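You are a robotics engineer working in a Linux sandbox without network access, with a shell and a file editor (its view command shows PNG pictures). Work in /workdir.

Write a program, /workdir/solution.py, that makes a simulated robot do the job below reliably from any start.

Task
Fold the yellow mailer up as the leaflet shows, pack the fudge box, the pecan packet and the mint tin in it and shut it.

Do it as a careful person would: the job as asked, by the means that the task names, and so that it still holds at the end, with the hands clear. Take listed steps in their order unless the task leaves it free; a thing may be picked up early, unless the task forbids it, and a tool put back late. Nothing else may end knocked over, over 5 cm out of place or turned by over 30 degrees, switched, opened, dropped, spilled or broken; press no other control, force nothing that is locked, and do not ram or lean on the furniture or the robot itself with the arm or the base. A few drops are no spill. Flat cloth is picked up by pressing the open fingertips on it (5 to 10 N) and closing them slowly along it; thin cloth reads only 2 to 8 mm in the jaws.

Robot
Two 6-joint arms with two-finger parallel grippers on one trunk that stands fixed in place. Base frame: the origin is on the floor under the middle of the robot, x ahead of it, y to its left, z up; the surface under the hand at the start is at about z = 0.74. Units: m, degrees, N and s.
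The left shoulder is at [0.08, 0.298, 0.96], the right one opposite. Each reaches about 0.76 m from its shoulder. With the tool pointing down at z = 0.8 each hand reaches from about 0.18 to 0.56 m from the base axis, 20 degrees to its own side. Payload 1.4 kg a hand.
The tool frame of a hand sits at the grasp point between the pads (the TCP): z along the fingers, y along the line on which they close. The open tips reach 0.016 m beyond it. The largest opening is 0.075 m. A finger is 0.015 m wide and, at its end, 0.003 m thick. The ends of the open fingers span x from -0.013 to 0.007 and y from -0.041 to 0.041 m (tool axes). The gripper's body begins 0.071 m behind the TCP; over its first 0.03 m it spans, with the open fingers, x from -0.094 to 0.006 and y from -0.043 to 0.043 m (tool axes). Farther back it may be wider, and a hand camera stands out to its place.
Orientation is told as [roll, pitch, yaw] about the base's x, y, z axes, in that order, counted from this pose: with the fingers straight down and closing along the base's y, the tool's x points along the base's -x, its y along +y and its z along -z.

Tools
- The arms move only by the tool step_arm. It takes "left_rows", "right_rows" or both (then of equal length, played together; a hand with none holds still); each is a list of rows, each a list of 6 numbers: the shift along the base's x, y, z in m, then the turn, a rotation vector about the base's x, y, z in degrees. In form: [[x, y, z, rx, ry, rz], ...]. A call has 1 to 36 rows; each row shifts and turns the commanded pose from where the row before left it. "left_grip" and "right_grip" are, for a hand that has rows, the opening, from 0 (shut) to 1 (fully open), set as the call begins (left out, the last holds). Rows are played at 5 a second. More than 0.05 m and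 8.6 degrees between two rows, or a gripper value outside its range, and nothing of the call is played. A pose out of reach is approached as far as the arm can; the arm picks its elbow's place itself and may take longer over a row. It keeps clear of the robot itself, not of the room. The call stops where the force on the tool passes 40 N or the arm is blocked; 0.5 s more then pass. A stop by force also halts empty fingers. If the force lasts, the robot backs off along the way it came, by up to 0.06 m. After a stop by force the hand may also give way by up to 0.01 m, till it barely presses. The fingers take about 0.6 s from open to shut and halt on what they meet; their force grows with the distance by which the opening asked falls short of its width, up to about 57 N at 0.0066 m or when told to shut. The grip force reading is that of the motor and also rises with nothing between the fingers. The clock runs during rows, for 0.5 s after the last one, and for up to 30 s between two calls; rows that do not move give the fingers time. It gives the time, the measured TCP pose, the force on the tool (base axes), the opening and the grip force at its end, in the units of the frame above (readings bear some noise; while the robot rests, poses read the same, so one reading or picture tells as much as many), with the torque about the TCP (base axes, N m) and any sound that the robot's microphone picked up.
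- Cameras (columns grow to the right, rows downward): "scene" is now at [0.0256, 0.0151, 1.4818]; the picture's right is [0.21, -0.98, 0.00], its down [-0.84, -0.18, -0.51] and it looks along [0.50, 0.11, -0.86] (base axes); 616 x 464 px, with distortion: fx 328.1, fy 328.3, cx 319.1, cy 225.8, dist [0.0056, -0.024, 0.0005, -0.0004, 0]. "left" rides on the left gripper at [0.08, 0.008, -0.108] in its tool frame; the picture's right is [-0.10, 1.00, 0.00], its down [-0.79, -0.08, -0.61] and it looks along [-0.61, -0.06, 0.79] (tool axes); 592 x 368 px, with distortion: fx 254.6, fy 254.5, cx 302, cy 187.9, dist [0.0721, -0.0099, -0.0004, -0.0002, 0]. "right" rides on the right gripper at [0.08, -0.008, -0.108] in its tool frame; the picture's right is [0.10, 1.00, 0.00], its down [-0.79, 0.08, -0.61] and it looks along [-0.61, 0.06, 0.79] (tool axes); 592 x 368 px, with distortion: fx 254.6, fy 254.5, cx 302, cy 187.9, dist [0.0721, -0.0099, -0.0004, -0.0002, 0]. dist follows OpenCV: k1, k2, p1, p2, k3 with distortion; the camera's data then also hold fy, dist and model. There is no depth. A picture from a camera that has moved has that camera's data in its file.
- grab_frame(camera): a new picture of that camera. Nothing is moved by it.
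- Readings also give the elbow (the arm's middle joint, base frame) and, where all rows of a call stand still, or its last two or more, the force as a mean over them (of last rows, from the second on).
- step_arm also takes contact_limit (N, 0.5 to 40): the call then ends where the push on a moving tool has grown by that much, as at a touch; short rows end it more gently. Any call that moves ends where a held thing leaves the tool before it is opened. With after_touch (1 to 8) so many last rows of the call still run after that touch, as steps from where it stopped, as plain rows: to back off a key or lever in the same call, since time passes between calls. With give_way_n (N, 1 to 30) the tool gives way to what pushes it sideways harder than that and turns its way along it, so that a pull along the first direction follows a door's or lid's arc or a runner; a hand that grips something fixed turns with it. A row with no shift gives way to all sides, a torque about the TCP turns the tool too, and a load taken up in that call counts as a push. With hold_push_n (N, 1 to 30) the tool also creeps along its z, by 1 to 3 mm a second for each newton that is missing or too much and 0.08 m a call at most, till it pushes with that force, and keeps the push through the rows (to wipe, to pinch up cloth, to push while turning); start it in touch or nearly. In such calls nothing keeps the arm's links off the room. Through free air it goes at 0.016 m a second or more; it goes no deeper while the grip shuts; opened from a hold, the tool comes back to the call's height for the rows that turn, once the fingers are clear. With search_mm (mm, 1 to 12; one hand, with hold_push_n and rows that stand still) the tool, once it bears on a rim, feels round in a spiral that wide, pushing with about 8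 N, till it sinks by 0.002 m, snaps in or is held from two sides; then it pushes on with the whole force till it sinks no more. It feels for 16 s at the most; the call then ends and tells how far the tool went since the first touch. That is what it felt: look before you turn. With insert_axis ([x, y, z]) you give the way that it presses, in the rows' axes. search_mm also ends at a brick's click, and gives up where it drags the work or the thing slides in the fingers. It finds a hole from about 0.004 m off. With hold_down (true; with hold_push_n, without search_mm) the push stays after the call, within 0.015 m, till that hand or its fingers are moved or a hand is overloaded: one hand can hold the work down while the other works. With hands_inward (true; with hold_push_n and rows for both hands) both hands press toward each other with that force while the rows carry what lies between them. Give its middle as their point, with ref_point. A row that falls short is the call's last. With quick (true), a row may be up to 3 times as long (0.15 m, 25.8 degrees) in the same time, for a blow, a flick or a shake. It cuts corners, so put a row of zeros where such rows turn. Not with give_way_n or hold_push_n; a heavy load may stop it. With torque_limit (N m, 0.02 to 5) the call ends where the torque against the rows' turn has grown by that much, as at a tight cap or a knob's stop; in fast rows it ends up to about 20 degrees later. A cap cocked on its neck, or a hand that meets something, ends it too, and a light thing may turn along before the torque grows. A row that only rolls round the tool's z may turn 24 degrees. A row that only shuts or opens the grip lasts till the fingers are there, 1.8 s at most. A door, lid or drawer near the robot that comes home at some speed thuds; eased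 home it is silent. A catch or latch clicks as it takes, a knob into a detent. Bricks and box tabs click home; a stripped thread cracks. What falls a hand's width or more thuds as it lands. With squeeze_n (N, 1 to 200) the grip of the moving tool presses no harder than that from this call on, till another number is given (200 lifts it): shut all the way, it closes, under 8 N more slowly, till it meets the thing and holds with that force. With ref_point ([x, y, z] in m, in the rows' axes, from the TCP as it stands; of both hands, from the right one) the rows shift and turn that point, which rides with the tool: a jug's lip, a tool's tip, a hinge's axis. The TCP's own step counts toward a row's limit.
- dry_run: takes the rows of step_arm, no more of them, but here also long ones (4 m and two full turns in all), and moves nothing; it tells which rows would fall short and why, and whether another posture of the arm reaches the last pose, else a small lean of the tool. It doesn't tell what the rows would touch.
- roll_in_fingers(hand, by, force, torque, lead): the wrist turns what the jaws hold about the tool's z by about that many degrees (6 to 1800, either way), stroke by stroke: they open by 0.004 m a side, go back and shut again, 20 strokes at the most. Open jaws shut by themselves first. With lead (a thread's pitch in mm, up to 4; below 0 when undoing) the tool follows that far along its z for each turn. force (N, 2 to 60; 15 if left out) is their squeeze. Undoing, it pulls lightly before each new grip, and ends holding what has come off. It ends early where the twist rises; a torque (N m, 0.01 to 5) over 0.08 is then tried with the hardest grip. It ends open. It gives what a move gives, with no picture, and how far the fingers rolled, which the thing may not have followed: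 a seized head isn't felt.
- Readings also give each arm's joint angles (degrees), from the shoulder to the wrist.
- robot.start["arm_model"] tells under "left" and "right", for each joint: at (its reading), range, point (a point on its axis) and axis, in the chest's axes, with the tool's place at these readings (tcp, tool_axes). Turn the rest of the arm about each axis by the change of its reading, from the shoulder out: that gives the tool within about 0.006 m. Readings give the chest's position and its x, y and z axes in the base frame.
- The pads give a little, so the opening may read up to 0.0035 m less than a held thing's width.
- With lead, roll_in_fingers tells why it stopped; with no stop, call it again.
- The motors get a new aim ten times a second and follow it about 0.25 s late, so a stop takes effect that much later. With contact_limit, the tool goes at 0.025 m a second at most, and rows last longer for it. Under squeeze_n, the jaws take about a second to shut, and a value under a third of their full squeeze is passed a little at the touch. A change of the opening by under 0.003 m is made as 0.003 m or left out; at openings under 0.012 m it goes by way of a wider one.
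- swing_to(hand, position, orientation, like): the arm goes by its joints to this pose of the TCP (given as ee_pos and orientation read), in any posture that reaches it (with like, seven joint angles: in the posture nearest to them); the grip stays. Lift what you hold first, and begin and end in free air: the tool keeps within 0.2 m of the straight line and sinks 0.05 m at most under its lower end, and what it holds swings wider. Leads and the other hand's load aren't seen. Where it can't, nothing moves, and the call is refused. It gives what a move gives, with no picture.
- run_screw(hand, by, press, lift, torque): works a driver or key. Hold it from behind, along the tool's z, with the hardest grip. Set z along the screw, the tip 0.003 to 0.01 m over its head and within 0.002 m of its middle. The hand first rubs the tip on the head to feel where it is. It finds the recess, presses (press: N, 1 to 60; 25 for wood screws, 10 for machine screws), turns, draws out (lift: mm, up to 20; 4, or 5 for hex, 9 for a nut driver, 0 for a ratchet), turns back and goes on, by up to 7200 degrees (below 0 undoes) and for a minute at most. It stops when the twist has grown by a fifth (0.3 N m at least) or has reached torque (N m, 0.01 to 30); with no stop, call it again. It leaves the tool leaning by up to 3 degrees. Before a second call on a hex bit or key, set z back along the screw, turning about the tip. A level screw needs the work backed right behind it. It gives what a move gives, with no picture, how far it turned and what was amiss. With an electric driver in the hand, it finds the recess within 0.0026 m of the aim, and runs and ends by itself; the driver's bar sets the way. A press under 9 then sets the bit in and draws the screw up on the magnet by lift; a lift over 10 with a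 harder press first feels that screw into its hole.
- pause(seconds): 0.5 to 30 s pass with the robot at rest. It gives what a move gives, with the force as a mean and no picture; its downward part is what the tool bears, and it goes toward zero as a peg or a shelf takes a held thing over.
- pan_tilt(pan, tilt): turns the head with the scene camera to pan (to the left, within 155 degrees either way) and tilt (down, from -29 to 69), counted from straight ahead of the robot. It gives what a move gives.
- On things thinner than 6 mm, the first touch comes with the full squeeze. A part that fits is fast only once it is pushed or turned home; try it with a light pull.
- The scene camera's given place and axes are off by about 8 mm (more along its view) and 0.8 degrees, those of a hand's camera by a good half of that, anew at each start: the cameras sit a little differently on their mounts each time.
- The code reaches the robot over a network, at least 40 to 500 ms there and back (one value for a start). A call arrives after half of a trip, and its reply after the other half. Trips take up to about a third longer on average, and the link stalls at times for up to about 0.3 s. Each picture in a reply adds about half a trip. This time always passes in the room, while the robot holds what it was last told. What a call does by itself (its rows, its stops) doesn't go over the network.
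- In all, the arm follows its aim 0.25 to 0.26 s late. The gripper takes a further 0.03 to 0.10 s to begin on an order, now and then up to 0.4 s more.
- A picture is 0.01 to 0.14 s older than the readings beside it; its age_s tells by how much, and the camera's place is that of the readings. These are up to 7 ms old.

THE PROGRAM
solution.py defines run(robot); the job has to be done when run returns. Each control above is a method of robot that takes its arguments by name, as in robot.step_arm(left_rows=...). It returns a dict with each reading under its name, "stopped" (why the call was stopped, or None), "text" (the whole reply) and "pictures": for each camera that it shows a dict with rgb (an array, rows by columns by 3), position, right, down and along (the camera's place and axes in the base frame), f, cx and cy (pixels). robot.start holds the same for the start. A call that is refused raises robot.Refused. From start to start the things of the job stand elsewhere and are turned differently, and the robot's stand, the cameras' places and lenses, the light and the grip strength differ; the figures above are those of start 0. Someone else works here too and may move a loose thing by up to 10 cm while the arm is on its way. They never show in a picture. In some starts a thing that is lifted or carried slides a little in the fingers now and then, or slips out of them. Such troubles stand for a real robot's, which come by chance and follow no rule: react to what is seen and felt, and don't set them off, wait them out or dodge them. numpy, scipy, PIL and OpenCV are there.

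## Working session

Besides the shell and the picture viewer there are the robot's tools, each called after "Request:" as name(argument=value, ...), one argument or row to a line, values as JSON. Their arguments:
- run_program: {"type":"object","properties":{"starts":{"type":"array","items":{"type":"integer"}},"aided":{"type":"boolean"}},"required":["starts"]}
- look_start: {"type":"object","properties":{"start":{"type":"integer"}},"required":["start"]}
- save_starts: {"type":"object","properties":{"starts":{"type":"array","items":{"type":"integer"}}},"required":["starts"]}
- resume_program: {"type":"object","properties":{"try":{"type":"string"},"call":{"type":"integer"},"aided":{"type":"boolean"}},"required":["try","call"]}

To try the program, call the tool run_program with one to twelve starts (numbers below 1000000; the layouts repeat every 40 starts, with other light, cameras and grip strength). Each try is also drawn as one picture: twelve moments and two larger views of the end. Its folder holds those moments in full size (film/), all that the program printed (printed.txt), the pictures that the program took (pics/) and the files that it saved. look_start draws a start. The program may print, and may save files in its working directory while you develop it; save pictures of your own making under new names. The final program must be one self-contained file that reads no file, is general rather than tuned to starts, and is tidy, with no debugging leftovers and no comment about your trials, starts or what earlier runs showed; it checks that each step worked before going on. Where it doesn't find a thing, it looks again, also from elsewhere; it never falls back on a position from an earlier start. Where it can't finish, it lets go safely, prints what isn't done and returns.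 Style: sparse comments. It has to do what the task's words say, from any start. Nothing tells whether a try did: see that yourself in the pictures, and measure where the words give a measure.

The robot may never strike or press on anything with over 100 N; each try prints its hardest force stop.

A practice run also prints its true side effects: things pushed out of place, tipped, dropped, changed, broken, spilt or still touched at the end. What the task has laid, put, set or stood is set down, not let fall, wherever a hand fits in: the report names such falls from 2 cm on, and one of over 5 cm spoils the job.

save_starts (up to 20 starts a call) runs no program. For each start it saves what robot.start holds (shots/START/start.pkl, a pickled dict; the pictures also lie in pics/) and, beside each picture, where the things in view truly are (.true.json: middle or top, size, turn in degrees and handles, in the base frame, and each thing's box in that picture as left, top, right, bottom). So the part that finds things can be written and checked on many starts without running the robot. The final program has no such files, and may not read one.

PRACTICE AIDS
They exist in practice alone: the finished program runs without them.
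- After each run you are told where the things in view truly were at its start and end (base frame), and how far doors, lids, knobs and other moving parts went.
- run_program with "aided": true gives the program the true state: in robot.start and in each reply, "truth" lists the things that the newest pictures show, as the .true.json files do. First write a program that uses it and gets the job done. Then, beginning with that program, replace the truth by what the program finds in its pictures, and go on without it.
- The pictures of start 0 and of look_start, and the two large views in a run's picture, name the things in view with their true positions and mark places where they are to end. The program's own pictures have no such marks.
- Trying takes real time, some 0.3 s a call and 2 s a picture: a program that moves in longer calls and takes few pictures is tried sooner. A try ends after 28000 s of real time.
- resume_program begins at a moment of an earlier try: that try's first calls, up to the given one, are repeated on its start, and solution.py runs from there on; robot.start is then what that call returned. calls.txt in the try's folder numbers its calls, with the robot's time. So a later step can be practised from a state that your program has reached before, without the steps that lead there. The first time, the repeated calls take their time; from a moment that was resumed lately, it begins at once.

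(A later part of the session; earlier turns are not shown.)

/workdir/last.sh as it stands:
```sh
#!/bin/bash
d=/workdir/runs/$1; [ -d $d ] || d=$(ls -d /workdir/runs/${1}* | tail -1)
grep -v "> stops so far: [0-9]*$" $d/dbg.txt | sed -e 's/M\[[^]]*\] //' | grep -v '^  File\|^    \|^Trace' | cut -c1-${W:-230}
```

Request:
run_program(
  starts=[40,41,42,43,47,48,49,76,77,78,69,73],
  aided=true,
)

```text
start 40: the program ran to its end; ended at 1014 s after 569 calls; force stops 0; side effects: none; picture: runs/118_start40/film.png
truly, at the start (base frame, m): yellow mailer middle [0.4, 0.108, 0.741], turned -89.0 degrees; fudge box middle [0.301, 0.407, 0.749], turned -158.0 degrees; yellow mailer inside top [0.404, 0.108, 0.743], turned -89.0 degrees; pecan packet middle [0.553, 0.327, 0.748], turned -106.0 degrees; mint tin middle [0.438, -0.321, 0.748], turned 178.0 degrees; yellow mailer right front ear middle [0.317, -0.007, 0.741], turned to -0.0 degrees (shut 90.0, open 0.0); yellow mailer right wall top middle [0.403, -0.054, 0.741], turned to 0.0 degrees (shut 90.0, open 0.0); yellow mailer right outer wall middle [0.402, -0.018, 0.741], turned to -0.0 degrees (shut 90.0, open 0.0); yellow mailer right inner wall middle [0.403, -0.089, 0.741], turned to 0.0 degrees (shut 90.0, open 0.0); yellow mailer front wall middle [0.314, 0.106, 0.741], turned to 0.0 degrees (shut 90.0, open 0.0); yellow mailer left front ear middle [0.313, 0.22, 0.741], turned to -0.0 degrees (shut 90.0, open 0.0); yellow mailer left outer wall middle [0.398, 0.234, 0.741], turned to -0.0 degrees (shut 90.0, open 0.0); yellow mailer left wall top middle [0.398, 0.27, 0.741], turned to 0.0 degrees (shut 90.0, open 0.0); yellow mailer left inner wall middle [0.397, 0.305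, 0.741], turned to 0.0 degrees (shut 90.0, open 0.0); yellow mailer right back ear middle [0.487, -0.004, 0.741], turned to 0.0 degrees (shut 90.0, open 0.0); yellow mailer left back ear middle [0.483, 0.223, 0.741], turned to 0.0 degrees (shut 90.0, open 0.0)
truly, at the end (base frame, m): yellow mailer middle [0.433, -0.009, 0.741], turned -87.0 degrees; pecan packet middle [0.432, -0.01, 0.769], turned 3.0 degrees
truly, parts that move: yellow mailer right front ear turns from 90 (shut) to 0 (open) degrees: -0 at the start, -18.6 to 150.8 on the way, 89.5 at the end; yellow mailer right wall top turns from 90 (shut) to 0 (open) degrees: 0 at the start, -3.5 to 99 on the way, 92.8 at the end; yellow mailer right outer wall turns from 90 (shut) to 0 (open) degrees: -0 at the start, -1.4 to 90.4 on the way, 89.6 at the end; yellow mailer right inner wall turns from 90 (shut) to 0 (open) degrees: 0 at the start, 0 to 106.6 on the way, 86.6 at the end; yellow mailer front wall turns from 90 (shut) to 0 (open) degrees: 0 at the start, 0 to 140.1 on the way, 89.3 at the end; yellow mailer left front ear turns from 90 (shut) to 0 (open) degrees: -0 at the start, -5 to 150.5 on the way, 89.5 at the end; yellow mailer left outer wall turns from 90 (shut) to 0 (open) degrees: -0 at the start, -1.4 to 90.5 on the way, 89.6 at the end; yellow mailer left wall top turns from 90 (shut) to 0 (open) degrees: 0 at the start, -3.8 to 98.9 on the way, 91.9 at the end
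DIGEST
[569] 1014s END 08:21:16 08:43:50 | M[0.433, -0.009, 0.741] y-87 t0

start 41: the program ran to its end; ended at 1063 s after 553 calls; force stops 0; side effects: none; picture: runs/118_start41/film.png
truly, at the start (base frame, m): yellow mailer middle [0.518, -0.126, 0.741], turned 66.0 degrees; fudge box middle [0.485, 0.358, 0.749], turned -81.0 degrees; yellow mailer inside top [0.514, -0.124, 0.743], turned 66.0 degrees; pecan packet middle [0.347, 0.251, 0.748], turned -152.0 degrees; mint tin middle [0.363, -0.247, 0.748], turned -28.0 degrees; yellow mailer left lid wing middle [0.319, -0.154, 0.741], turned to 0.0 degrees (shut 90.0, open 0.0); yellow mailer left back ear middle [0.395, -0.196, 0.741], turned to 0.0 degrees (shut 90.0, open 0.0); yellow mailer lid middle [0.361, -0.057, 0.741], turned to -0.0 degrees (shut 90.0, open 0.0); yellow mailer tuck flap middle [0.287, -0.025, 0.741], turned to -0.0 degrees (shut 90.0, open 0.0); yellow mailer back wall middle [0.439, -0.091, 0.741], turned to -0.0 degrees (shut 90.0, open 0.0); yellow mailer right lid wing middle [0.403, 0.04, 0.741], turned to 0.0 degrees (shut 90.0, open 0.0); yellow mailer left outer wall middle [0.468, -0.241, 0.741], turned to -0.0 degrees (shut 90.0, open 0.0); yellow mailer left wall top middle [0.453, -0.274, 0.741], turned to 0.0 degrees (shut 90.0, open 0.0); yellow mailer left inner wall middle [0.439, -0.306, 0.741], turned to 0.0 degrees (shut 90.0, open 0.0); yellow mailer right back ear middle [0.486, 0.013, 0.741], turned to 0.0 degrees (shut 90.0, open 0.0); yellow mailer left front ear middle [0.551, -0.264, 0.741], turned to -0.0 degrees (shut 90.0, open 0.0)
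truly, at the end (base frame, m): yellow mailer middle [0.455, 0.002, 0.741], turned -88.0 degrees; pecan packet middle [0.462, -0.004, 0.769], turned -178.0 degrees
truly, parts that move: yellow mailer left lid wing turns from 90 (shut) to 0 (open) degrees: 0 at the start, -17 to 105 on the way, 88.7 at the end; yellow mailer left back ear turns from 90 (shut) to 0 (open) degrees: 0 at the start, -4.9 to 145.8 on the way, 89.5 at the end; yellow mailer lid turns from 90 (shut) to 0 (open) degrees: -0 at the start, -1.3 to 91.4 on the way, 91.3 at the end; yellow mailer tuck flap turns from 90 (shut) to 0 (open) degrees: -0 at the start, -0 to 119.4 on the way, 88.3 at the end; yellow mailer back wall turns from 90 (shut) to 0 (open) degrees: -0 at the start, -0.1 to 139.5 on the way, 91.2 at the end; yellow mailer right lid wing turns from 90 (shut) to 0 (open) degrees: 0 at the start, -1.3 to 93.6 on the way, 89 at the end; yellow mailer left outer wall turns from 90 (shut) to 0 (open) degrees: -0 at the start, -0.4 to 90.5 on the way, 89.6 at the end; yellow mailer left wall top turns from 90 (shut) to 0 (open) degrees: 0 at the start, -4.8 to 99.4 on the way, 91.9 at the end
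DIGEST
[522] 995s TROUBLE shut a move fell short tuck_flap>lift>move>play | M[0.46, 0.002, 0.741] y-89 t0 F=91 B=91 lfe=90 lt=92.0 li=87.4 ro=89.6 rt=92.8 ri=86.6 L=71 lw=89 rw=
[553] 1063s END 08:21:17 08:44:41 | M[0.455, 0.002, 0.741] y-88 t0

start 42: the program ran to its end; ended at 962 s after 551 calls; force stops 0; side effects: none; picture: runs/118_start42/film.png
truly, at the start (base frame, m): yellow mailer middle [0.411, 0.076, 0.741], turned -160.0 degrees; fudge box middle [0.262, 0.341, 0.749], turned 42.0 degrees; yellow mailer inside top [0.412, 0.072, 0.743], turned -160.0 degrees; pecan packet middle [0.434, 0.341, 0.748], turned 17.0 degrees; mint tin middle [0.365, -0.325, 0.748], turned 91.0 degrees; yellow mailer right back ear middle [0.332, -0.042, 0.741], turned to 0.0 degrees (shut 90.0, open 0.0); yellow mailer right wall top middle [0.258, 0.022, 0.741], turned to 0.0 degrees (shut 90.0, open 0.0); yellow mailer right outer wall middle [0.292, 0.034, 0.741], turned to -0.0 degrees (shut 90.0, open 0.0); yellow mailer right inner wall middle [0.225, 0.01, 0.741], turned to 0.0 degrees (shut 90.0, open 0.0); yellow mailer front wall middle [0.382, 0.157, 0.741], turned to 0.0 degrees (shut 90.0, open 0.0); yellow mailer right front ear middle [0.275, 0.118, 0.741], turned to -0.0 degrees (shut 90.0, open 0.0); yellow mailer right lid wing middle [0.368, -0.121, 0.741], turned to 0.0 degrees (shut 90.0, open 0.0); yellow mailer back wall middle [0.44, -0.006, 0.741], turned to -0.0 degrees (shut 90.0, open 0.0); yellow mailer left front ear middle [0.489, 0.194, 0.741], turned to -0.0 degrees (shut 90.0, open 0.0); yellow mailer lid middle [0.468, -0.086, 0.741], turned to -0.0 degrees (shut 90.0, open 0.0); yellow mailer left outer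 wall middle [0.529, 0.118, 0.741], turned to -0.0 degrees (shut 90.0, open 0.0)
truly, at the end (base frame, m): yellow mailer middle [0.464, 0.008, 0.741], turned -84.0 degrees; pecan packet middle [0.466, 0.004, 0.769], turned 6.0 degrees
truly, parts that move: yellow mailer right back ear turns from 90 (shut) to 0 (open) degrees: 0 at the start, -5.2 to 146.6 on the way, 90 at the end; yellow mailer right wall top turns from 90 (shut) to 0 (open) degrees: 0 at the start, -1.9 to 99 on the way, 92.7 at the end; yellow mailer right outer wall turns from 90 (shut) to 0 (open) degrees: -0 at the start, -2.1 to 90.4 on the way, 89.6 at the end; yellow mailer right inner wall turns from 90 (shut) to 0 (open) degrees: 0 at the start, 0 to 111.6 on the way, 86.7 at the end; yellow mailer front wall turns from 90 (shut) to 0 (open) degrees: 0 at the start, 0 to 140.7 on the way, 89.3 at the end; yellow mailer right front ear turns from 90 (shut) to 0 (open) degrees: -0 at the start, -5.8 to 147.8 on the way, 89.5 at the end; yellow mailer right lid wing turns from 90 (shut) to 0 (open) degrees: 0 at the start, 0 to 95.8 on the way, 89.1 at the end; yellow mailer back wall turns from 90 (shut) to 0 (open) degrees: -0 at the start, -0.2 to 140.1 on the way, 91 at the end
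DIGEST
[551] 962s END 08:22:19 08:42:37 | M[0.464, 0.008, 0.741] y-84 t0

start 43: the program ran to its end; ended at 1077 s after 577 calls; force stops 1, the hardest at 40 N; side effects: none; picture: runs/118_start43/film.png
truly, at the start (base frame, m): yellow mailer middle [0.41, -0.002, 0.741], turned -82.0 degrees; fudge box middle [0.449, 0.353, 0.749], turned -135.0 degrees; yellow mailer inside top [0.414, -0.002, 0.743], turned -82.0 degrees; pecan packet middle [0.5, 0.255, 0.748], turned 175.0 degrees; mint tin middle [0.437, -0.379, 0.748], turned 167.0 degrees; yellow mailer right front ear middle [0.342, -0.127, 0.741], turned to -0.0 degrees (shut 90.0, open 0.0); yellow mailer left wall top middle [0.386, 0.158, 0.741], turned to 0.0 degrees (shut 90.0, open 0.0); yellow mailer left inner wall middle [0.381, 0.193, 0.741], turned to 0.0 degrees (shut 90.0, open 0.0); yellow mailer left outer wall middle [0.391, 0.122, 0.741], turned to -0.0 degrees (shut 90.0, open 0.0); yellow mailer left front ear middle [0.309, 0.098, 0.741], turned to -0.0 degrees (shut 90.0, open 0.0); yellow mailer front wall middle [0.324, -0.015, 0.741], turned to 0.0 degrees (shut 90.0, open 0.0); yellow mailer right outer wall middle [0.428, -0.127, 0.741], turned to -0.0 degrees (shut 90.0, open 0.0); yellow mailer right wall top middle [0.433, -0.162, 0.741], turned to 0.0 degrees (shut 90.0, open 0.0); yellow mailer left back ear middle [0.477, 0.123, 0.741], turned to 0.0 degrees (shut 90.0, open 0.0); yellow mailer right inner wall middle [0.439, -0.197, 0.741], turned to 0.0 degrees (shut 90.0, open 0.0); yellow mailer right back ear middle [0.511, -0.102, 0.741], turned to 0.0 degrees (shut 90.0, open 0.0)
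truly, at the end (base frame, m): yellow mailer middle [0.438, 0.015, 0.741], turned -80.0 degrees; pecan packet middle [0.442, 0.014, 0.769], turned -171.0 degrees
truly, parts that move: yellow mailer right front ear turns from 90 (shut) to 0 (open) degrees: -0 at the start, -8.4 to 143.6 on the way, 89.5 at the end; yellow mailer left wall top turns from 90 (shut) to 0 (open) degrees: 0 at the start, -3.9 to 99.1 on the way, 91.8 at the end; yellow mailer left inner wall turns from 90 (shut) to 0 (open) degrees: 0 at the start, -0.1 to 111 on the way, 87.6 at the end; yellow mailer left outer wall turns from 90 (shut) to 0 (open) degrees: -0 at the start, -2.2 to 90.4 on the way, 89.6 at the end; yellow mailer left front ear turns from 90 (shut) to 0 (open) degrees: -0 at the start, -7.2 to 148.2 on the way, 89.5 at the end; yellow mailer front wall turns from 90 (shut) to 0 (open) degrees: 0 at the start, 0 to 141.2 on the way, 89.3 at the end; yellow mailer right outer wall turns from 90 (shut) to 0 (open) degrees: -0 at the start, -1.7 to 90.4 on the way, 89.6 at the end; yellow mailer right wall top turns from 90 (shut) to 0 (open) degrees: 0 at the start, -4.2 to 99.2 on the way, 91.2 at the end
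DIGEST
[207] see q0.96 err(-2.3,-6.9,-1.7) 
[209] 412s TROUBLE fold_ears the mailer has moved hold_front>take>near>approach | M[0.425, 0.033, 0.741] y-101 t0 F=59 lfe=-1 
[213] see q0.96 err(-2.1,-6.5,-1.6) 
[493] 928s TROUBLE shut stopped in row 14 (left hand): the force on the tool passed its limit at 40 N (the readings are from after the stop); the commanded pose is now th
[577] 1077s END 08:21:43 08:44:23 | M[0.438, 0.015, 0.741] y-80 t0

start 47: the program ran to its end; ended at 958 s after 520 calls; force stops 0; side effects: none; picture: runs/118_start47/film.png
truly, at the start (base frame, m): yellow mailer middle [0.437, -0.131, 0.741], turned -41.0 degrees; fudge box middle [0.366, 0.267, 0.749], turned -90.0 degrees; yellow mailer inside top [0.439, -0.128, 0.743], turned -41.0 degrees; pecan packet middle [0.549, 0.304, 0.748], turned -45.0 degrees; mint tin middle [0.49, -0.364, 0.748], turned -134.0 degrees; yellow mailer left inner wall middle [0.288, -0.001, 0.741], turned to -0.0 degrees (shut 90.0, open 0.0); yellow mailer left front ear middle [0.295, -0.12, 0.741], turned to -0.0 degrees (shut 90.0, open 0.0); yellow mailer left wall top middle [0.315, -0.024, 0.741], turned to -0.0 degrees (shut 90.0, open 0.0); yellow mailer left outer wall middle [0.342, -0.048, 0.741], turned to -0.0 degrees (shut 90.0, open 0.0); yellow mailer front wall middle [0.38, -0.196, 0.741], turned to 0.0 degrees (shut 90.0, open 0.0); yellow mailer left back ear middle [0.407, 0.008, 0.741], turned to 0.0 degrees (shut 90.0, open 0.0); yellow mailer left lid wing middle [0.47, 0.068, 0.741], turned to 0.0 degrees (shut 90.0, open 0.0); yellow mailer back wall middle [0.494, -0.065, 0.741], turned to -0.0 degrees (shut 90.0, open 0.0); yellow mailer right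 front ear middle [0.466, -0.27, 0.741], turned to -0.0 degrees (shut 90.0, open 0.0); yellow mailer right outer wall middle [0.531, -0.214, 0.741], turned to -0.0 degrees (shut 90.0, open 0.0); yellow mailer right back ear middle [0.578, -0.142, 0.741], turned to 0.0 degrees (shut 90.0, open 0.0)
truly, at the end (base frame, m): yellow mailer middle [0.449, -0.008, 0.741], turned -86.0 degrees; pecan packet middle [0.451, -0.012, 0.769], turned 3.0 degrees
truly, parts that move: yellow mailer left inner wall turns from 90 (shut) to 0 (open) degrees: -0 at the start, -0.1 to 105.6 on the way, 87 at the end; yellow mailer left front ear turns from 90 (shut) to 0 (open) degrees: -0 at the start, -16.6 to 149.3 on the way, 89.5 at the end; yellow mailer left wall top turns from 90 (shut) to 0 (open) degrees: -0 at the start, -3.6 to 99.2 on the way, 92.4 at the end; yellow mailer left outer wall turns from 90 (shut) to 0 (open) degrees: -0 at the start, -0.5 to 90.4 on the way, 89.6 at the end; yellow mailer front wall turns from 90 (shut) to 0 (open) degrees: 0 at the start, 0 to 140.4 on the way, 89.3 at the end; yellow mailer left back ear turns from 90 (shut) to 0 (open) degrees: 0 at the start, -5.5 to 145.5 on the way, 89.5 at the end; yellow mailer left lid wing turns from 90 (shut) to 0 (open) degrees: 0 at the start, -17.3 to 101.3 on the way, 89.1 at the end; yellow mailer back wall turns from 90 (shut) to 0 (open) degrees: -0 at the start, -0.1 to 139.9 on the way, 91 at the end
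DIGEST
[236] 458s TROUBLE ear right back ear | M[0.405, 0.002, 0.741] y-90 t0 F=78 B=68 lfe=77 lbe=75 rbe=29 lo=38 lt=1 li=20 ri=19 
[520] 958s END 08:22:10 08:42:40 | M[0.449, -0.008, 0.741] y-86 t0

start 48: the program ran to its end; ended at 246 s after 141 calls; force stops 0; side effects: none; picture: runs/118_start48/film.png
truly, at the start (base frame, m): yellow mailer middle [0.411, 0.033, 0.741], turned 174.0 degrees; fudge box middle [0.244, 0.453, 0.749], turned -79.0 degrees; yellow mailer inside top [0.41, 0.029, 0.743], turned 174.0 degrees; pecan packet middle [0.563, 0.25, 0.748], turned -90.0 degrees; mint tin middle [0.238, -0.258, 0.748], turned 81.0 degrees; yellow mailer right front ear middle [0.307, 0.13, 0.741], turned to -0.0 degrees (shut 90.0, open 0.0); yellow mailer right back ear middle [0.288, -0.04, 0.741], turned to 0.0 degrees (shut 90.0, open 0.0); yellow mailer front wall middle [0.42, 0.118, 0.741], turned to 0.0 degrees (shut 90.0, open 0.0); yellow mailer right lid wing middle [0.287, -0.126, 0.741], turned to 0.0 degrees (shut 90.0, open 0.0); yellow mailer right outer wall middle [0.286, 0.046, 0.741], turned to -0.0 degrees (shut 90.0, open 0.0); yellow mailer right wall top middle [0.25, 0.05, 0.741], turned to 0.0 degrees (shut 90.0, open 0.0); yellow mailer right inner wall middle [0.215, 0.054, 0.741], turned to 0.0 degrees (shut 90.0, open 0.0); yellow mailer back wall middle [0.401, -0.054, 0.741], turned to -0.0 degrees (shut 90.0, open 0.0); yellow mailer lid middle [0.392, -0.138, 0.741], turned to -0.0 degrees (shut 90.0, open 0.0); yellow mailer left front ear middle [0.533, 0.105, 0.741], turned to -0.0 degrees (shut 90.0, open 0.0); yellow mailer tuck flap middle [0.383, -0.219, 0.741], turned to -0.0 degrees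 (shut 90.0, open 0.0)
truly, at the end (base frame, m): yellow mailer middle [0.411, 0.033, 0.741], turned 174.0 degrees; fudge box middle [0.244, 0.453, 0.749], turned -79.0 degrees; yellow mailer inside top [0.41, 0.029, 0.743], turned 174.0 degrees; pecan packet middle [0.406, 0.227, 0.748], turned -92.0 degrees; mint tin middle [0.316, -0.374, 0.748], turned 44.0 degrees; yellow mailer front wall middle [0.42, 0.118, 0.741], turned to 0.0 degrees (shut 90.0, open 0.0); yellow mailer right front ear middle [0.307, 0.13, 0.741], turned to -0.0 degrees (shut 90.0, open 0.0); yellow mailer left front ear middle [0.533, 0.105, 0.741], turned to -0.0 degrees (shut 90.0, open 0.0); yellow mailer right outer wall middle [0.286, 0.046, 0.741], turned to -0.0 degrees (shut 90.0, open 0.0); yellow mailer right wall top middle [0.25, 0.05, 0.741], turned to 0.0 degrees (shut 90.0, open 0.0); yellow mailer left outer wall middle [0.536, 0.019, 0.741], turned to -0.0 degrees (shut 90.0, open 0.0); yellow mailer right inner wall middle [0.215, 0.054, 0.741], turned to 0.0 degrees (shut 90.0, open 0.0); yellow mailer left wall top middle [0.572, 0.015, 0.741], turned to 0.0 degrees (shut 90.0, open 0.0); yellow mailer back wall middle [0.401, -0.054, 0.741], turned to -0.0 degrees (shut 90.0, open 0.0); yellow mailer left inner wall middle [0.607, 0.011, 0.741], turned to 0.0 degrees (shut 90.0, open 0.0); yellow mailer right back ear middle [0.288, -0.04, 0.741], turned to 0.0 degrees (shut 90.0, open 0.0)
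truly, parts that move: yellow mailer right front ear turns from 90 (shut) to 0 (open) degrees: -0 at the start, -0 to -0 on the way, -0 at the end; yellow mailer right back ear turns from 90 (shut) to 0 (open) degrees: 0 at the start, 0 to 0 on the way, 0 at the end; yellow mailer front wall turns from 90 (shut) to 0 (open) degrees: 0 at the start, 0 to 0 on the way, 0 at the end; yellow mailer right lid wing turns from 90 (shut) to 0 (open) degrees: 0 at the start, 0 to 0 on the way, 0 at the end; yellow mailer right outer wall turns from 90 (shut) to 0 (open) degrees: -0 at the start, -0 to -0 on the way, -0 at the end; yellow mailer right wall top turns from 90 (shut) to 0 (open) degrees: 0 at the start, 0 to 0 on the way, 0 at the end; yellow mailer right inner wall turns from 90 (shut) to 0 (open) degrees: 0 at the start, 0 to 0 on the way, 0 at the end; yellow mailer back wall turns from 90 (shut) to 0 (open) degrees: -0 at the start, -0 to -0 on the way, -0 at the end
DIGEST
[65] 118s TROUBLE clear_table the fudge box is not where it was park>pick | M[0.411, 0.033, 0.741] y174 t0 
[84] 152s TROUBLE clear_table the fudge box is not where it was park>pick | M[0.411, 0.033, 0.741] y174 t0 
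[103] 184s TROUBLE clear_table the fudge box is not where it was park>pick | M[0.411, 0.033, 0.741] y174 t0 
[122] 214s TROUBLE clear_table the fudge box is not where it was park>pick | M[0.411, 0.033, 0.741] y174 t0 
[141] 246s TROUBLE clear_table the fudge box is not where it was park>pick | M[0.411, 0.033, 0.741] y174 t0 
[141] FAILED Moved('the fudge box is not where it was')
[141] 246s END 08:21:44 08:25:26 | M[0.411, 0.033, 0.741] y174 t0

start 49: the program ran to its end; ended at 1050 s after 479 calls; force stops 0; side effects: none; picture: runs/118_start49/film.png
truly, at the start (base frame, m): yellow mailer middle [0.394, 0.171, 0.741], turned -146.0 degrees; fudge box middle [0.386, 0.449, 0.749], turned -166.0 degrees; yellow mailer inside top [0.396, 0.168, 0.743], turned -146.0 degrees; pecan packet middle [0.487, 0.427, 0.748], turned -105.0 degrees; mint tin middle [0.267, -0.33, 0.748], turned 107.0 degrees; yellow mailer right inner wall middle [0.23, 0.061, 0.741], turned to 0.0 degrees (shut 90.0, open 0.0); yellow mailer right wall top middle [0.259, 0.08, 0.741], turned to 0.0 degrees (shut 90.0, open 0.0); yellow mailer right back ear middle [0.347, 0.037, 0.741], turned to 0.0 degrees (shut 90.0, open 0.0); yellow mailer right outer wall middle [0.289, 0.1, 0.741], turned to -0.0 degrees (shut 90.0, open 0.0); yellow mailer left front ear middle [0.44, 0.305, 0.741], turned to -0.0 degrees (shut 90.0, open 0.0); yellow mailer front wall middle [0.345, 0.242, 0.741], turned to 0.0 degrees (shut 90.0, open 0.0); yellow mailer right lid wing middle [0.402, -0.03, 0.741], turned to 0.0 degrees (shut 90.0, open 0.0); yellow mailer right front ear middle [0.252, 0.178, 0.741], turned to -0.0 degrees (shut 90.0, open 0.0); yellow mailer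 left outer wall middle [0.498, 0.241, 0.741], turned to -0.0 degrees (shut 90.0, open 0.0); yellow mailer left wall top middle [0.528, 0.262, 0.741], turned to 0.0 degrees (shut 90.0, open 0.0); yellow mailer back wall middle [0.442, 0.099, 0.741], turned to -0.0 degrees (shut 90.0, open 0.0)
truly, at the end (base frame, m): yellow mailer middle [0.444, 0.004, 0.741], turned -85.0 degrees; pecan packet middle [0.452, 0.003, 0.769], turned -175.0 degrees
truly, parts that move: yellow mailer right inner wall turns from 90 (shut) to 0 (open) degrees: 0 at the start, 0 to 110.9 on the way, 86.6 at the end; yellow mailer right wall top turns from 90 (shut) to 0 (open) degrees: 0 at the start, -2.5 to 99 on the way, 92.6 at the end; yellow mailer right back ear turns from 90 (shut) to 0 (open) degrees: 0 at the start, -5.2 to 147.4 on the way, 89.5 at the end; yellow mailer right outer wall turns from 90 (shut) to 0 (open) degrees: -0 at the start, -0.6 to 90.4 on the way, 89.6 at the end; yellow mailer left front ear turns from 90 (shut) to 0 (open) degrees: -0 at the start, -5.7 to 150.4 on the way, 89.5 at the end; yellow mailer front wall turns from 90 (shut) to 0 (open) degrees: 0 at the start, -0.3 to 140.8 on the way, 89.3 at the end; yellow mailer right lid wing turns from 90 (shut) to 0 (open) degrees: 0 at the start, -21.8 to 95.1 on the way, 89.1 at the end; yellow mailer right front ear turns from 90 (shut) to 0 (open) degrees: -0 at the start, -13.5 to 148.7 on the way, 89.5 at the end
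DIGEST
[479] 1050s END 08:21:16 08:43:56 |

start 76: the program ran to its end; ended at 991 s after 573 calls; force stops 1, the hardest at 40 N; side effects: none; picture: runs/118_start76/film.png
truly, at the start (base frame, m): yellow mailer middle [0.455, -0.163, 0.741], turned -21.0 degrees; fudge box middle [0.377, 0.329, 0.749], turned 150.0 degrees; yellow mailer inside top [0.456, -0.159, 0.743], turned -21.0 degrees; pecan packet middle [0.326, 0.169, 0.748], turned 134.0 degrees; mint tin middle [0.307, -0.345, 0.748], turned -83.0 degrees; yellow mailer left lid wing middle [0.416, 0.035, 0.741], turned to 0.0 degrees (shut 90.0, open 0.0); yellow mailer left back ear middle [0.378, -0.043, 0.741], turned to 0.0 degrees (shut 90.0, open 0.0); yellow mailer left front ear middle [0.318, -0.202, 0.741], turned to -0.0 degrees (shut 90.0, open 0.0); yellow mailer left inner wall middle [0.27, -0.093, 0.741], turned to 0.0 degrees (shut 90.0, open 0.0); yellow mailer left wall top middle [0.303, -0.105, 0.741], turned to 0.0 degrees (shut 90.0, open 0.0); yellow mailer left outer wall middle [0.337, -0.118, 0.741], turned to -0.0 degrees (shut 90.0, open 0.0); yellow mailer lid middle [0.516, -0.003, 0.741], turned to -0.0 degrees (shut 90.0, open 0.0); yellow mailer tuck flap middle [0.544, 0.073, 0.741], turned to -0.0 degrees (shut 90.0, open 0.0); yellow mailer back wall middle [0.485, -0.082, 0.741], turned to -0.0 degrees (shut 90.0, open 0.0); yellow mailer front wall middle [0.424, -0.243, 0.741], turned to 0.0 degrees (shut 90.0, open 0.0); yellow mailer right lid wing middle [0.615, -0.04, 0.741], turned to 0.0 degrees (shut 90.0, open 0.0)
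truly, at the end (base frame, m): pecan packet middle [0.458, -0.003, 0.769], turned -175.0 degrees; mint tin middle [0.453, 0.004, 0.786], turned 6.0 degrees
truly, parts that move: yellow mailer left lid wing turns from 90 (shut) to 0 (open) degrees: 0 at the start, 0 to 103.6 on the way, 89.1 at the end; yellow mailer left back ear turns from 90 (shut) to 0 (open) degrees: 0 at the start, -10.9 to 144.6 on the way, 89.5 at the end; yellow mailer left front ear turns from 90 (shut) to 0 (open) degrees: -0 at the start, -11 to 146.6 on the way, 89.5 at the end; yellow mailer left inner wall turns from 90 (shut) to 0 (open) degrees: 0 at the start, -0.1 to 110.2 on the way, 91.2 at the end; yellow mailer left wall top turns from 90 (shut) to 0 (open) degrees: 0 at the start, -2.4 to 98.6 on the way, 88.2 at the end; yellow mailer left outer wall turns from 90 (shut) to 0 (open) degrees: -0 at the start, -0.1 to 90.4 on the way, 89.6 at the end; yellow mailer lid turns from 90 (shut) to 0 (open) degrees: -0 at the start, -1.5 to 91.5 on the way, 91.5 at the end; yellow mailer tuck flap turns from 90 (shut) to 0 (open) degrees: -0 at the start, -0 to 118.7 on the way, 88.1 at the end
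DIGEST
[417] 720s TROUBLE pack stopped in row 1 (right hand): the held thing left the tool; the commanded pose is now the measured one lay_in>play | M[0.459, -0.004, 0.741] y-91
[435] 747s TROUBLE pack stopped in row 2 (right hand): the held thing left the tool; the commanded pose is now the measured one lay_in>pick>move>play | M[0.459, -0.004, 0
[487] 847s TROUBLE shut stopped in row 15 (left hand): the force on the tool passed its limit at 40 N (the readings are from after the stop); the commanded pose is now th
[573] 991s END 08:21:49 08:42:50 | M[0.448, 0.001, 0.741] y-84 t0

start 77: the program ran to its end; ended at 1202 s after 601 calls; force stops 0; side effects: none; picture: runs/118_start77/film.png
truly, at the start (base frame, m): yellow mailer middle [0.409, -0.063, 0.741], turned -36.0 degrees; fudge box middle [0.309, 0.221, 0.749], turned -5.0 degrees; yellow mailer inside top [0.412, -0.059, 0.743], turned -36.0 degrees; pecan packet middle [0.458, 0.267, 0.748], turned -72.0 degrees; mint tin middle [0.281, -0.329, 0.748], turned 77.0 degrees; yellow mailer front wall middle [0.358, -0.132, 0.741], turned to 0.0 degrees (shut 90.0, open 0.0); yellow mailer left front ear middle [0.267, -0.064, 0.741], turned to -0.0 degrees (shut 90.0, open 0.0); yellow mailer left lid wing middle [0.425, 0.138, 0.741], turned to 0.0 degrees (shut 90.0, open 0.0); yellow mailer left back ear middle [0.368, 0.073, 0.741], turned to 0.0 degrees (shut 90.0, open 0.0); yellow mailer left outer wall middle [0.308, 0.012, 0.741], turned to -0.0 degrees (shut 90.0, open 0.0); yellow mailer left wall top middle [0.279, 0.033, 0.741], turned to -0.0 degrees (shut 90.0, open 0.0); yellow mailer left inner wall middle [0.25, 0.054, 0.741], turned to 0.0 degrees (shut 90.0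, open 0.0); yellow mailer right front ear middle [0.451, -0.198, 0.741], turned to -0.0 degrees (shut 90.0, open 0.0); yellow mailer lid middle [0.511, 0.076, 0.741], turned to -0.0 degrees (shut 90.0, open 0.0); yellow mailer back wall middle [0.461, 0.007, 0.741], turned to -0.0 degrees (shut 90.0, open 0.0); yellow mailer right outer wall middle [0.511, -0.137, 0.741], turned to -0.0 degrees (shut 90.0, open 0.0)
truly, at the end (base frame, m): yellow mailer middle [0.429, 0.022, 0.741], turned -84.0 degrees; pecan packet middle [0.439, 0.017, 0.769], turned 3.0 degrees; yellow mailer left wall top middle [0.421, 0.111, 0.806], turned to 92.1 degrees (shut 90.0, open 0.0)
truly, parts that move: yellow mailer front wall turns from 90 (shut) to 0 (open) degrees: 0 at the start, -1.7 to 140.7 on the way, 89.3 at the end; yellow mailer left front ear turns from 90 (shut) to 0 (open) degrees: -0 at the start, -12.2 to 151.5 on the way, 89.5 at the end; yellow mailer left lid wing turns from 90 (shut) to 0 (open) degrees: 0 at the start, -20.9 to 100 on the way, 89.1 at the end; yellow mailer left back ear turns from 90 (shut) to 0 (open) degrees: 0 at the start, -6.1 to 144.8 on the way, 89.5 at the end; yellow mailer left outer wall turns from 90 (shut) to 0 (open) degrees: -0 at the start, -0.3 to 90.5 on the way, 89.6 at the end; yellow mailer left wall top turns from 90 (shut) to 0 (open) degrees: -0 at the start, -3.2 to 99 on the way, 92.1 at the end; yellow mailer left inner wall turns from 90 (shut) to 0 (open) degrees: 0 at the start, 0 to 106.2 on the way, 87.2 at the end; yellow mailer right front ear turns from 90 (shut) to 0 (open) degrees: -0 at the start, -5.5 to 148 on the way, 89.5 at the end
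DIGEST
[250] 529s TROUBLE ear right back ear | M[0.386, 0.014, 0.742] y-89 t0 F=78 B=68 lfe=79 lbe=75 rbe=20 lo=34 lt=1 li=24 ri=20 rw=1 
[388] 795s TROUBLE pack stopped in row 9 (left hand): the held thing left the tool; the commanded pose is now the measured one lay_in>move>play | M[0.443, 0.013, 0.741] y
[601] 1202s END 08:21:17 08:45:51 | M[0.429, 0.022, 0.741] y-84 t0 lt=92.1

start 78: the program ran to its end; ended at 1027 s after 552 calls; force stops 0; side effects: none; picture: runs/118_start78/film.png
truly, at the start (base frame, m): yellow mailer middle [0.425, -0.032, 0.741], turned 158.0 degrees; fudge box middle [0.288, 0.333, 0.749], turned 162.0 degrees; yellow mailer inside top [0.423, -0.036, 0.743], turned 158.0 degrees; pecan packet middle [0.435, 0.228, 0.748], turned -34.0 degrees; mint tin middle [0.275, -0.389, 0.748], turned -53.0 degrees; yellow mailer right front ear middle [0.352, 0.09, 0.741], turned to -0.0 degrees (shut 90.0, open 0.0); yellow mailer right lid wing middle [0.262, -0.15, 0.741], turned to 0.0 degrees (shut 90.0, open 0.0); yellow mailer front wall middle [0.458, 0.048, 0.741], turned to 0.0 degrees (shut 90.0, open 0.0); yellow mailer right outer wall middle [0.309, 0.016, 0.741], turned to -0.0 degrees (shut 90.0, open 0.0); yellow mailer right wall top middle [0.275, 0.03, 0.741], turned to 0.0 degrees (shut 90.0, open 0.0); yellow mailer lid middle [0.36, -0.191, 0.741], turned to -0.0 degrees (shut 90.0, open 0.0); yellow mailer right inner wall middle [0.243, 0.043, 0.741], turned to 0.0 degrees (shut 90.0, open 0.0); yellow mailer right back ear middle [0.287, -0.067, 0.741], turned to 0.0 degrees (shut 90.0, open 0.0); yellow mailer back wall middle [0.392, -0.112, 0.741], turned to -0.0 degrees (shut 90.0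, open 0.0); yellow mailer tuck flap middle [0.329, -0.266, 0.741], turned to -0.0 degrees (shut 90.0, open 0.0); yellow mailer left lid wing middle [0.458, -0.231, 0.741], turned to 0.0 degrees (shut 90.0, open 0.0)
truly, at the end (base frame, m): yellow mailer middle [0.442, 0.013, 0.741], turned -85.0 degrees; pecan packet middle [0.445, 0.01, 0.769], turned 4.0 degrees
truly, parts that move: yellow mailer right front ear turns from 90 (shut) to 0 (open) degrees: -0 at the start, -7.7 to 145.8 on the way, 89.5 at the end; yellow mailer right lid wing turns from 90 (shut) to 0 (open) degrees: 0 at the start, 0 to 95.6 on the way, 89.1 at the end; yellow mailer front wall turns from 90 (shut) to 0 (open) degrees: 0 at the start, 0 to 140.8 on the way, 89.3 at the end; yellow mailer right outer wall turns from 90 (shut) to 0 (open) degrees: -0 at the start, -1.1 to 90.4 on the way, 89.6 at the end; yellow mailer right wall top turns from 90 (shut) to 0 (open) degrees: 0 at the start, -2.1 to 98.9 on the way, 92.5 at the end; yellow mailer lid turns from 90 (shut) to 0 (open) degrees: -0 at the start, -1.4 to 91.5 on the way, 91.5 at the end; yellow mailer right inner wall turns from 90 (shut) to 0 (open) degrees: 0 at the start, 0 to 111.3 on the way, 86.6 at the end; yellow mailer right back ear turns from 90 (shut) to 0 (open) degrees: 0 at the start, -7.5 to 145.6 on the way, 89.5 at the end
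DIGEST
[552] 1026s END 08:22:16 08:43:21 | M[0.442, 0.013, 0.741] y-85 t0

start 69: the program ran to its end; ended at 1055 s after 576 calls; force stops 0; side effects: none; picture: runs/118_start69/film.png
truly, at the start (base frame, m): yellow mailer middle [0.292, -0.153, 0.741], turned -73.0 degrees; fudge box middle [0.522, 0.062, 0.749], turned 159.0 degrees; yellow mailer inside top [0.296, -0.152, 0.743], turned -73.0 degrees; pecan packet middle [0.362, 0.129, 0.748], turned -68.0 degrees; mint tin middle [0.512, -0.316, 0.748], turned 28.0 degrees; yellow mailer left inner wall middle [0.234, 0.035, 0.741], turned to 0.0 degrees (shut 90.0, open 0.0); yellow mailer left wall top middle [0.244, 0.001, 0.741], turned to 0.0 degrees (shut 90.0, open 0.0); yellow mailer left outer wall middle [0.255, -0.033, 0.741], turned to -0.0 degrees (shut 90.0, open 0.0); yellow mailer left back ear middle [0.34, -0.019, 0.741], turned to 0.0 degrees (shut 90.0, open 0.0); yellow mailer right outer wall middle [0.33, -0.274, 0.741], turned to -0.0 degrees (shut 90.0, open 0.0); yellow mailer right wall top middle [0.341, -0.308, 0.741], turned to 0.0 degrees (shut 90.0, open 0.0); yellow mailer right back ear middle [0.408, -0.237, 0.741], turned to 0.0 degrees (shut 90.0, open 0.0); yellow mailer left front ear middle [0.177, -0.07, 0.741], turned to -0.0 degrees (shut 90.0, open 0.0); yellow mailer right front ear middle [0.245, -0.287, 0.741], turned to -0.0 degrees (shut 90.0, open 0.0); yellow mailer back wall middle [0.375, -0.128, 0.741], turned to -0.0 degrees (shut 90.0, open 0.0); yellow mailer left lid wing middle [0.424, -0.001, 0.741], turned to 0.0 degrees (shut 90.0, open 0.0)
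truly, at the end (base frame, m): yellow mailer middle [0.445, -0.007, 0.741], turned -88.0 degrees; pecan packet middle [0.455, -0.011, 0.769], turned 2.0 degrees; mint tin middle [0.446, -0.007, 0.786], turned 2.0 degrees
truly, parts that move: yellow mailer left inner wall turns from 90 (shut) to 0 (open) degrees: 0 at the start, -0.7 to 111.3 on the way, 87.4 at the end; yellow mailer left wall top turns from 90 (shut) to 0 (open) degrees: 0 at the start, -4.9 to 99.4 on the way, 92 at the end; yellow mailer left outer wall turns from 90 (shut) to 0 (open) degrees: -0 at the start, -0.5 to 90.5 on the way, 89.6 at the end; yellow mailer left back ear turns from 90 (shut) to 0 (open) degrees: 0 at the start, -5.1 to 142.3 on the way, 89.5 at the end; yellow mailer right outer wall turns from 90 (shut) to 0 (open) degrees: -0 at the start, -1.6 to 90.5 on the way, 89.6 at the end; yellow mailer right wall top turns from 90 (shut) to 0 (open) degrees: 0 at the start, -3.3 to 99 on the way, 92.7 at the end; yellow mailer right back ear turns from 90 (shut) to 0 (open) degrees: 0 at the start, -4.6 to 145.4 on the way, 89.5 at the end; yellow mailer left front ear turns from 90 (shut) to 0 (open) degrees: -0 at the start, -17.9 to 147.2 on the way, 89.5 at the end
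DIGEST
[576] 1055s END 08:22:13 08:44:02 | M[0.445, -0.007, 0.741] y-88 t0

start 73: the program ran to its end; ended at 1176 s after 579 calls; force stops 0; side effects: none; picture: runs/118_start73/film.png
truly, at the start (base frame, m): yellow mailer middle [0.292, 0.032, 0.741], turned -122.0 degrees; fudge box middle [0.314, 0.322, 0.749], turned 136.0 degrees; yellow mailer inside top [0.296, 0.03, 0.743], turned -122.0 degrees; pecan packet middle [0.525, 0.138, 0.748], turned -129.0 degrees; mint tin middle [0.336, -0.319, 0.748], turned 43.0 degrees; yellow mailer right back ear middle [0.304, -0.11, 0.741], turned to 0.0 degrees (shut 90.0, open 0.0); yellow mailer back wall middle [0.366, -0.014, 0.741], turned to -0.0 degrees (shut 90.0, open 0.0); yellow mailer right lid wing middle [0.382, -0.149, 0.741], turned to 0.0 degrees (shut 90.0, open 0.0); yellow mailer right outer wall middle [0.226, -0.075, 0.741], turned to -0.0 degrees (shut 90.0, open 0.0); yellow mailer right wall top middle [0.207, -0.105, 0.741], turned to 0.0 degrees (shut 90.0, open 0.0); yellow mailer lid middle [0.438, -0.059, 0.741], turned to -0.0 degrees (shut 90.0, open 0.0); yellow mailer right inner wall middle [0.188, -0.135, 0.741], turned to 0.0 degrees (shut 90.0, open 0.0); yellow mailer left front ear middle [0.28, 0.174, 0.741], turned to -0.0 degrees (shut 90.0, open 0.0); yellow mailer left outer wall middle [0.359, 0.139, 0.741], turned to -0.0 degrees (shut 90.0, open 0.0); yellow mailer left wall top middle [0.378, 0.169, 0.741], turned to 0.0 degrees (shut 90.0, open 0.0); yellow mailer left inner wall middle [0.396, 0.199, 0.741], turned to 0.0 degrees (shut 90.0, open 0.0)
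truly, at the end (base frame, m): yellow mailer middle [0.439, 0.004, 0.741], turned -87.0 degrees; pecan packet middle [0.437, 0.001, 0.769], turned 1.0 degrees
truly, parts that move: yellow mailer right back ear turns from 90 (shut) to 0 (open) degrees: 0 at the start, -4.9 to 144.2 on the way, 89.5 at the end; yellow mailer back wall turns from 90 (shut) to 0 (open) degrees: -0 at the start, -0.4 to 139.8 on the way, 91 at the end; yellow mailer right lid wing turns from 90 (shut) to 0 (open) degrees: 0 at the start, 0 to 94.9 on the way, 89.1 at the end; yellow mailer right outer wall turns from 90 (shut) to 0 (open) degrees: -0 at the start, -2.1 to 90.4 on the way, 89.6 at the end; yellow mailer right wall top turns from 90 (shut) to 0 (open) degrees: 0 at the start, -4.7 to 99.2 on the way, 92.9 at the end; yellow mailer lid turns from 90 (shut) to 0 (open) degrees: -0 at the start, -1.9 to 91.5 on the way, 91.5 at the end; yellow mailer right inner wall turns from 90 (shut) to 0 (open) degrees: 0 at the start, 0 to 108.5 on the way, 86.4 at the end; yellow mailer left front ear turns from 90 (shut) to 0 (open) degrees: -0 at the start, -5.3 to 153.9 on the way, 89.5 at the end
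DIGEST
[579] 1176s END 08:21:46 08:45:44 | M[0.439, 0.004, 0.741] y-87 t0
```

```bash
cd /workdir && awk -F'[][<>]' '$2>=33 && $2<=86' runs/118_start48/dbg.txt | grep -v follow | cut -c1-150; ls runs/118_start48/*.pkl | tail -32 | head -14 | tr '\n' ' '; echo; tail -12 runs/118_start49/dbg.txt | cut -c1-200
```

```text
[36] 66s SURVEY gauge [11.71 -1.8   0.  ] [-0.26] foot [ 0.65 -0.22  0.68  0.16]
[36] 66s STEP clear_table
[37] see q0.93 err(0.0,-0.0,0.0) moved 0/0  | M[0.411, 0.033, 0.741] y174 t0 
[38] item pecan packet 2.35 [0.575 0.249] 88 err[-1.  1.] -2 tilt 0
[38] item mint tin 1.98 [ 0.25  -0.261] 82 err[ 2. -2.] 1 tilt 0
[38] item fudge box 1.42 [0.576 0.248] 88 err[ 318. -204.] -13 tilt 0
[42] item mint tin 1.83 [ 0.245 -0.26 ] 262 err[-3. -1.] 1 tilt 0
[47] grip r[145 311 6] e[-2 -4 2] F[0 1 0] w43.7/10  | M[0.411, 0.033, 0.741] y174 t0 
[50] set r[57 420 4] e[-3 1 1] F[0 0 5] w43.7/11  | M[0.411, 0.033, 0.741] y174 t0 
[54] see q0.93 err(0.0,-0.0,0.0) moved 0/0  | M[0.411, 0.033, 0.741] y174 t0 
[54] 95s draw 15.4 0
[57] on l[-126 -234 19] e[-3 2 -1] F[1 0 9] w0.0/40  | M[0.411, 0.033, 0.741] y174 t0 
[58] drawn l[-33 -256 18] e[11 -3 0] F[-3 1 6] w0.0/40  | M[0.411, 0.033, 0.741] y174 t0 
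[61] item fudge box 1.53 [0.484 0.277] 84 err[ 226. -175.] -17 tilt 0
[65] item fudge box 0.55 [0.483 0.28 ] 70 err[ 225. -172.] -31 tilt 0
[65] 118s TROUBLE clear_table the fudge box is not where it was park>pick
[71] see q0.93 err(0.0,-0.0,0.0) moved 0/-0  | M[0.411, 0.033, 0.741] y174 t0 
[71] 127s STEP clear_table
[72] see q0.93 err(0.1,-0.0,0.0) moved 0/0  | M[0.411, 0.033, 0.741] y174 t0 
[73] item pecan packet 2.42 [0.487 0.279] 90 err[0. 2.] 1 tilt 0
[73] item mint tin 1.91 [ 0.327 -0.374] 46 err[1. 1.] 2 tilt 0
[73] item fudge box 1.55 [0.484 0.277] 84 err[ 226. -175.] -17 tilt 0
[73] 127s draw 15.4 0
[76] on l[-30 -251 18] e[-4 0 0] F[2 0 11] w0.0/42  | M[0.411, 0.033, 0.741] y174 t0 
[77] drawn l[63 -276 18] e[9 -1 0] F[-2 1 5] w0.0/41  | M[0.411, 0.033, 0.741] y174 t0 
[80] item fudge box 1.49 [0.399 0.309] 82 err[ 141. -143.] -19 tilt 0
[84] item fudge box 0.76 [0.396 0.315] 252 err[ 138. -137.] -29 tilt 0
[84] 152s TROUBLE clear_table the fudge box is not where it was park>pick
runs/118_start48/p028_scene.pkl runs/118_start48/p030_right.pkl runs/118_start48/p031_scene.pkl runs/118_start48/p033_right.pkl runs/118_start48/p034_scene.pkl runs/118_start48/p036_scene.pkl runs/118_start48/p037_scene.pkl runs/118_start48/p038_scene.pkl runs/118_start48/p042_right.pkl runs/118_start48/p054_scene.pkl runs/118_start48/p061_scene.pkl runs/118_start48/p065_left.pkl runs/118_start48/p071_scene.pkl runs/118_start48/p072_scene.pkl 
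[457] follow [-1  0 -3] r[19 -10 105] e[-10 5 7] F[2 -4 2] w54.0/1  | M[0.445, 0.004, 0.741] y-85 t0 F=91 B=91 lfe=90 lo=89.6 lt=91.7 li=87.6 ro=89.6 rt=92.7 L=53 rw=88 T=114 
[458] follow [ 0 -1  0] r[18 -12 94] e[-10 4 9] F[1 -2 3] w54.0/1  | M[0.445, 0.004, 0.741] y-85 t0 F=91 B=91 lfe=90 lo=89.6 lt=91.7 li=87.6 ro=89.6 rt=92.7 L=59 rw=88 T=117 
[459] follow [0 0 2] r[18 -15 88] e[-11 4 11] F[0 -2 2] w54.0/0  | M[0.445, 0.004, 0.741] y-85 t0 F=91 B=91 lfe=90 lo=89.6 lt=91.7 li=87.6 ro=89.6 rt=92.7 L=62 rw=88 T=114 
[460] follow [ 0 -2  3] r[18 -17 85] e[-11 3 14] F[-1 0 2] w54.3/2  | M[0.445, 0.004, 0.741] y-85 t0 F=91 B=91 lfe=90 lo=89.6 lt=91.7 li=87.6 ro=89.6 rt=92.7 L=64 rw=88 T=112 
[461] follow [-1 -3  2] r[19 -20 83] e[-12 0 15] F[1 -2 4] w53.4/2  | M[0.445, 0.004, 0.741] y-85 t0 F=91 B=91 lfe=90 lo=89.6 lt=91.7 li=87.7 ro=89.6 rt=92.7 L=69 rw=89 T=108 
[462] follow [-1 -5  1] r[19 -23 81] e[-12 -4 15] F[1 -1 2] w53.7/1  | M[0.445, 0.004, 0.742] y-85 t0 F=90 B=91 lfe=90 lo=89.6 lt=91.7 li=87.7 ro=89.6 rt=92.7 L=75 rw=89 T=102 
[468] 1017s lid 77.78715641620069 91.39200913673484 [-1.44 -1.39  0.  ] 2.1564428235678434 0.9578981198778724
[468] looked  | M[0.445, 0.004, 0.741] y-85 t0 F=90 B=91 lo=89.6 lt=91.7 ro=89.6 rt=92.7 L=77 rw=89 T=100 
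[471] shut l[32 93 4] e[-2 2 -1] F[1 1 14] w0.0/39 r[-4 -40 62] e[-8 6 8] F[4 -3 14] w0.0/41  | M[0.445, 0.004, 0.741] y-85 t0 F=89 B=91 lo=89.6 lt=91.7 ro=89.6 rt=92.6 L=92 rw=89 T=88 
[477] 1042s lid 85.74415670853331 84.57790596604903 [-1.57  2.26  0.  ] 1.0210634484338357 0.9710004833252779
[477] looked  | F=89 B=91 lo=89.6 lt=91.7 li=87.7 ro=89.6 rt=92.6 L=92 rw=89 T=88 
[479] 1050s END 08:21:16 08:43:56
```

```bash
cd /workdir && cat locklog.sh; grep -nE "click|seated|felt|dragged|STEP fold_(left|right)|off " runs/118_start76/dbg.txt | sed -E 's/M\[[^]]*\] //; s/[lr][fb]e=[0-9-]+ //g' | cut -c1-210; for n in 76 43; do grep -B3 -A4 "passed its limit" runs/118_start$n/dbg.txt | cut -c1-150 | head -12; done
```

```text
W=200 ./last.sh $1 | sed -n '/STEP fold_left_side/,/STEP centre/p' | grep -E "${2:-low|squeezed|dragged|seated|see|TROUBLE|heard|STEP}" | sed -E 's/ (lw|rw|L|T|lfe|rfe|lbe|rbe)=[-0-9.]+//g; s/follow \[[^]]*\]//; s/ y-?[0-9]+ t0//; s/stops so far: [0-9]+//; s/  +/ /g' | cut -c1-150
118:[255] 469s STEP fold_left_side
141:  <298> heard: click, click
142:[298] dragged l[-94 -15 7] e[5 1 8] F[-1 2 10] w10.2/9  | y-88 t0 F=87 B=90 lo=90.4 lt=80.9 li=99.4 ro=90.4 rt=2 ri=3 
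143:[301] off l[-89 -21 89] e[-1 -1 -1] F[0 0 -1] w23.0/0  | y-88 t0 F=87 B=90 lo=89.6 lt=80.9 li=98.4 ro=90.4 rt=2 ri=3 lw=1 
146:[305] felt l[-90 -24 71] e[5 3 -10] F[-2 -5 12] w0.0/40  | y-88 t0 F=87 B=90 lo=90.4 lt=80.9 li=98.4 ro=90.4 rt=1 ri=3 lw=1 
147:[306] seated l[-89 -26 67] e[4 5 -6] F[-2 -4 24] w0.0/40  | y-88 t0 F=87 B=90 lo=90.4 lt=90.5 li=89.9 ro=90.4 rt=1 ri=3 lw=1 
149:[309] 557s STEP fold_right_side
167:  <340> heard: click, click
168:[340] dragged r[88 -17 14] e[1 3 1] F[1 2 16] w9.9/9  | y-87 t0 F=87 B=90 lo=90.2 lt=89.5 li=90.9 ro=90.4 rt=80.4 ri=99.9 
169:[343] off r[90 -22 89] e[0 0 -1] F[0 0 -1] w23.0/0  | y-87 t0 F=89 B=90 lo=90.3 lt=89.5 li=90.9 ro=89.6 rt=80.5 ri=98.8 
172:[347] felt r[89 -24 73] e[-4 3 -12] F[2 -5 12] w0.0/41  | y-87 t0 F=89 B=90 lo=90.3 lt=89.5 li=90.9 ro=90.4 rt=80.5 ri=98.8 
173:[348] seated r[89 -26 69] e[-4 5 -8] F[2 -3 24] w0.0/40  | y-87 t0 F=89 B=90 lo=90.3 lt=89.5 li=90.9 ro=90.4 rt=93.1 ri=87.3 
[483] see q0.94 err(-0.3,1.5,0.1) moved 4/1 lw~88 rw~88 | M[0.459, 0.0, 0.741] y-90 t0 
[483] wings  | M[0.459, 0.0, 0.741] y-90 t0 
[483] 835s STEP shut
  <487>  stopped in row 15 (left hand): the force on the tool passed its limit at 40 N (the readings are from after the stop); the commanded pose is n
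[487] 847s TROUBLE shut stopped in row 15 (left hand): the force on the tool passed its limit at 40 N (the readings are from after the stop); the comm
[493] see q0.94 err(1.3,2.5,-0.6) moved 6/2  | M[0.452, 0.002, 0.741] y-87 t0 
[493] 856s STEP shut
[497] planted l[30 87 2] e[0 0 1] F[0 -1 13] w0.0/41  | M[0.447, 0.001, 0.741] y-86 t0 F=90 B=91 lo=89.6 lt=88.2 ro=89.6 rt=91.9 L=59 lw=88 T=1 
[503] 876s lid 60.66580255650024 1.0005589449428642 [-4.47 -3.9   0.  ] 0.8290160362303283 0.9675518177604132
[489] see q0.94 err(1.3,0.3,-0.7) moved 2/3 lw~88 rw~88 | M[0.45, 0.015, 0.741] y-85 t0 
[489] wings  | M[0.45, 0.015, 0.741] y-85 t0 
[489] 916s STEP shut
  <493>  stopped in row 14 (left hand): the force on the tool passed its limit at 40 N (the readings are from after the stop); the commanded pose is n
[493] 928s TROUBLE shut stopped in row 14 (left hand): the force on the tool passed its limit at 40 N (the readings are from after the stop); the comm
[499] see q0.95 err(0.6,0.3,-0.5) moved 6/2  | M[0.444, 0.016, 0.741] y-83 t0 
[499] 937s STEP shut
[503] planted l[30 87 7] e[0 0 -4] F[-2 -3 14] w0.0/44  | M[0.439, 0.015, 0.741] y-82 t0 F=90 B=91 rfe=90 lo=89.6 lt=91.9 ro=89.6 rt=91.3 ri=88.1 L=62
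[509] 958s lid 63.72884456154274 0.6267051464855841 [-2.08 -5.9   0.  ] 1.7017490671362765 0.9763291139240506
```

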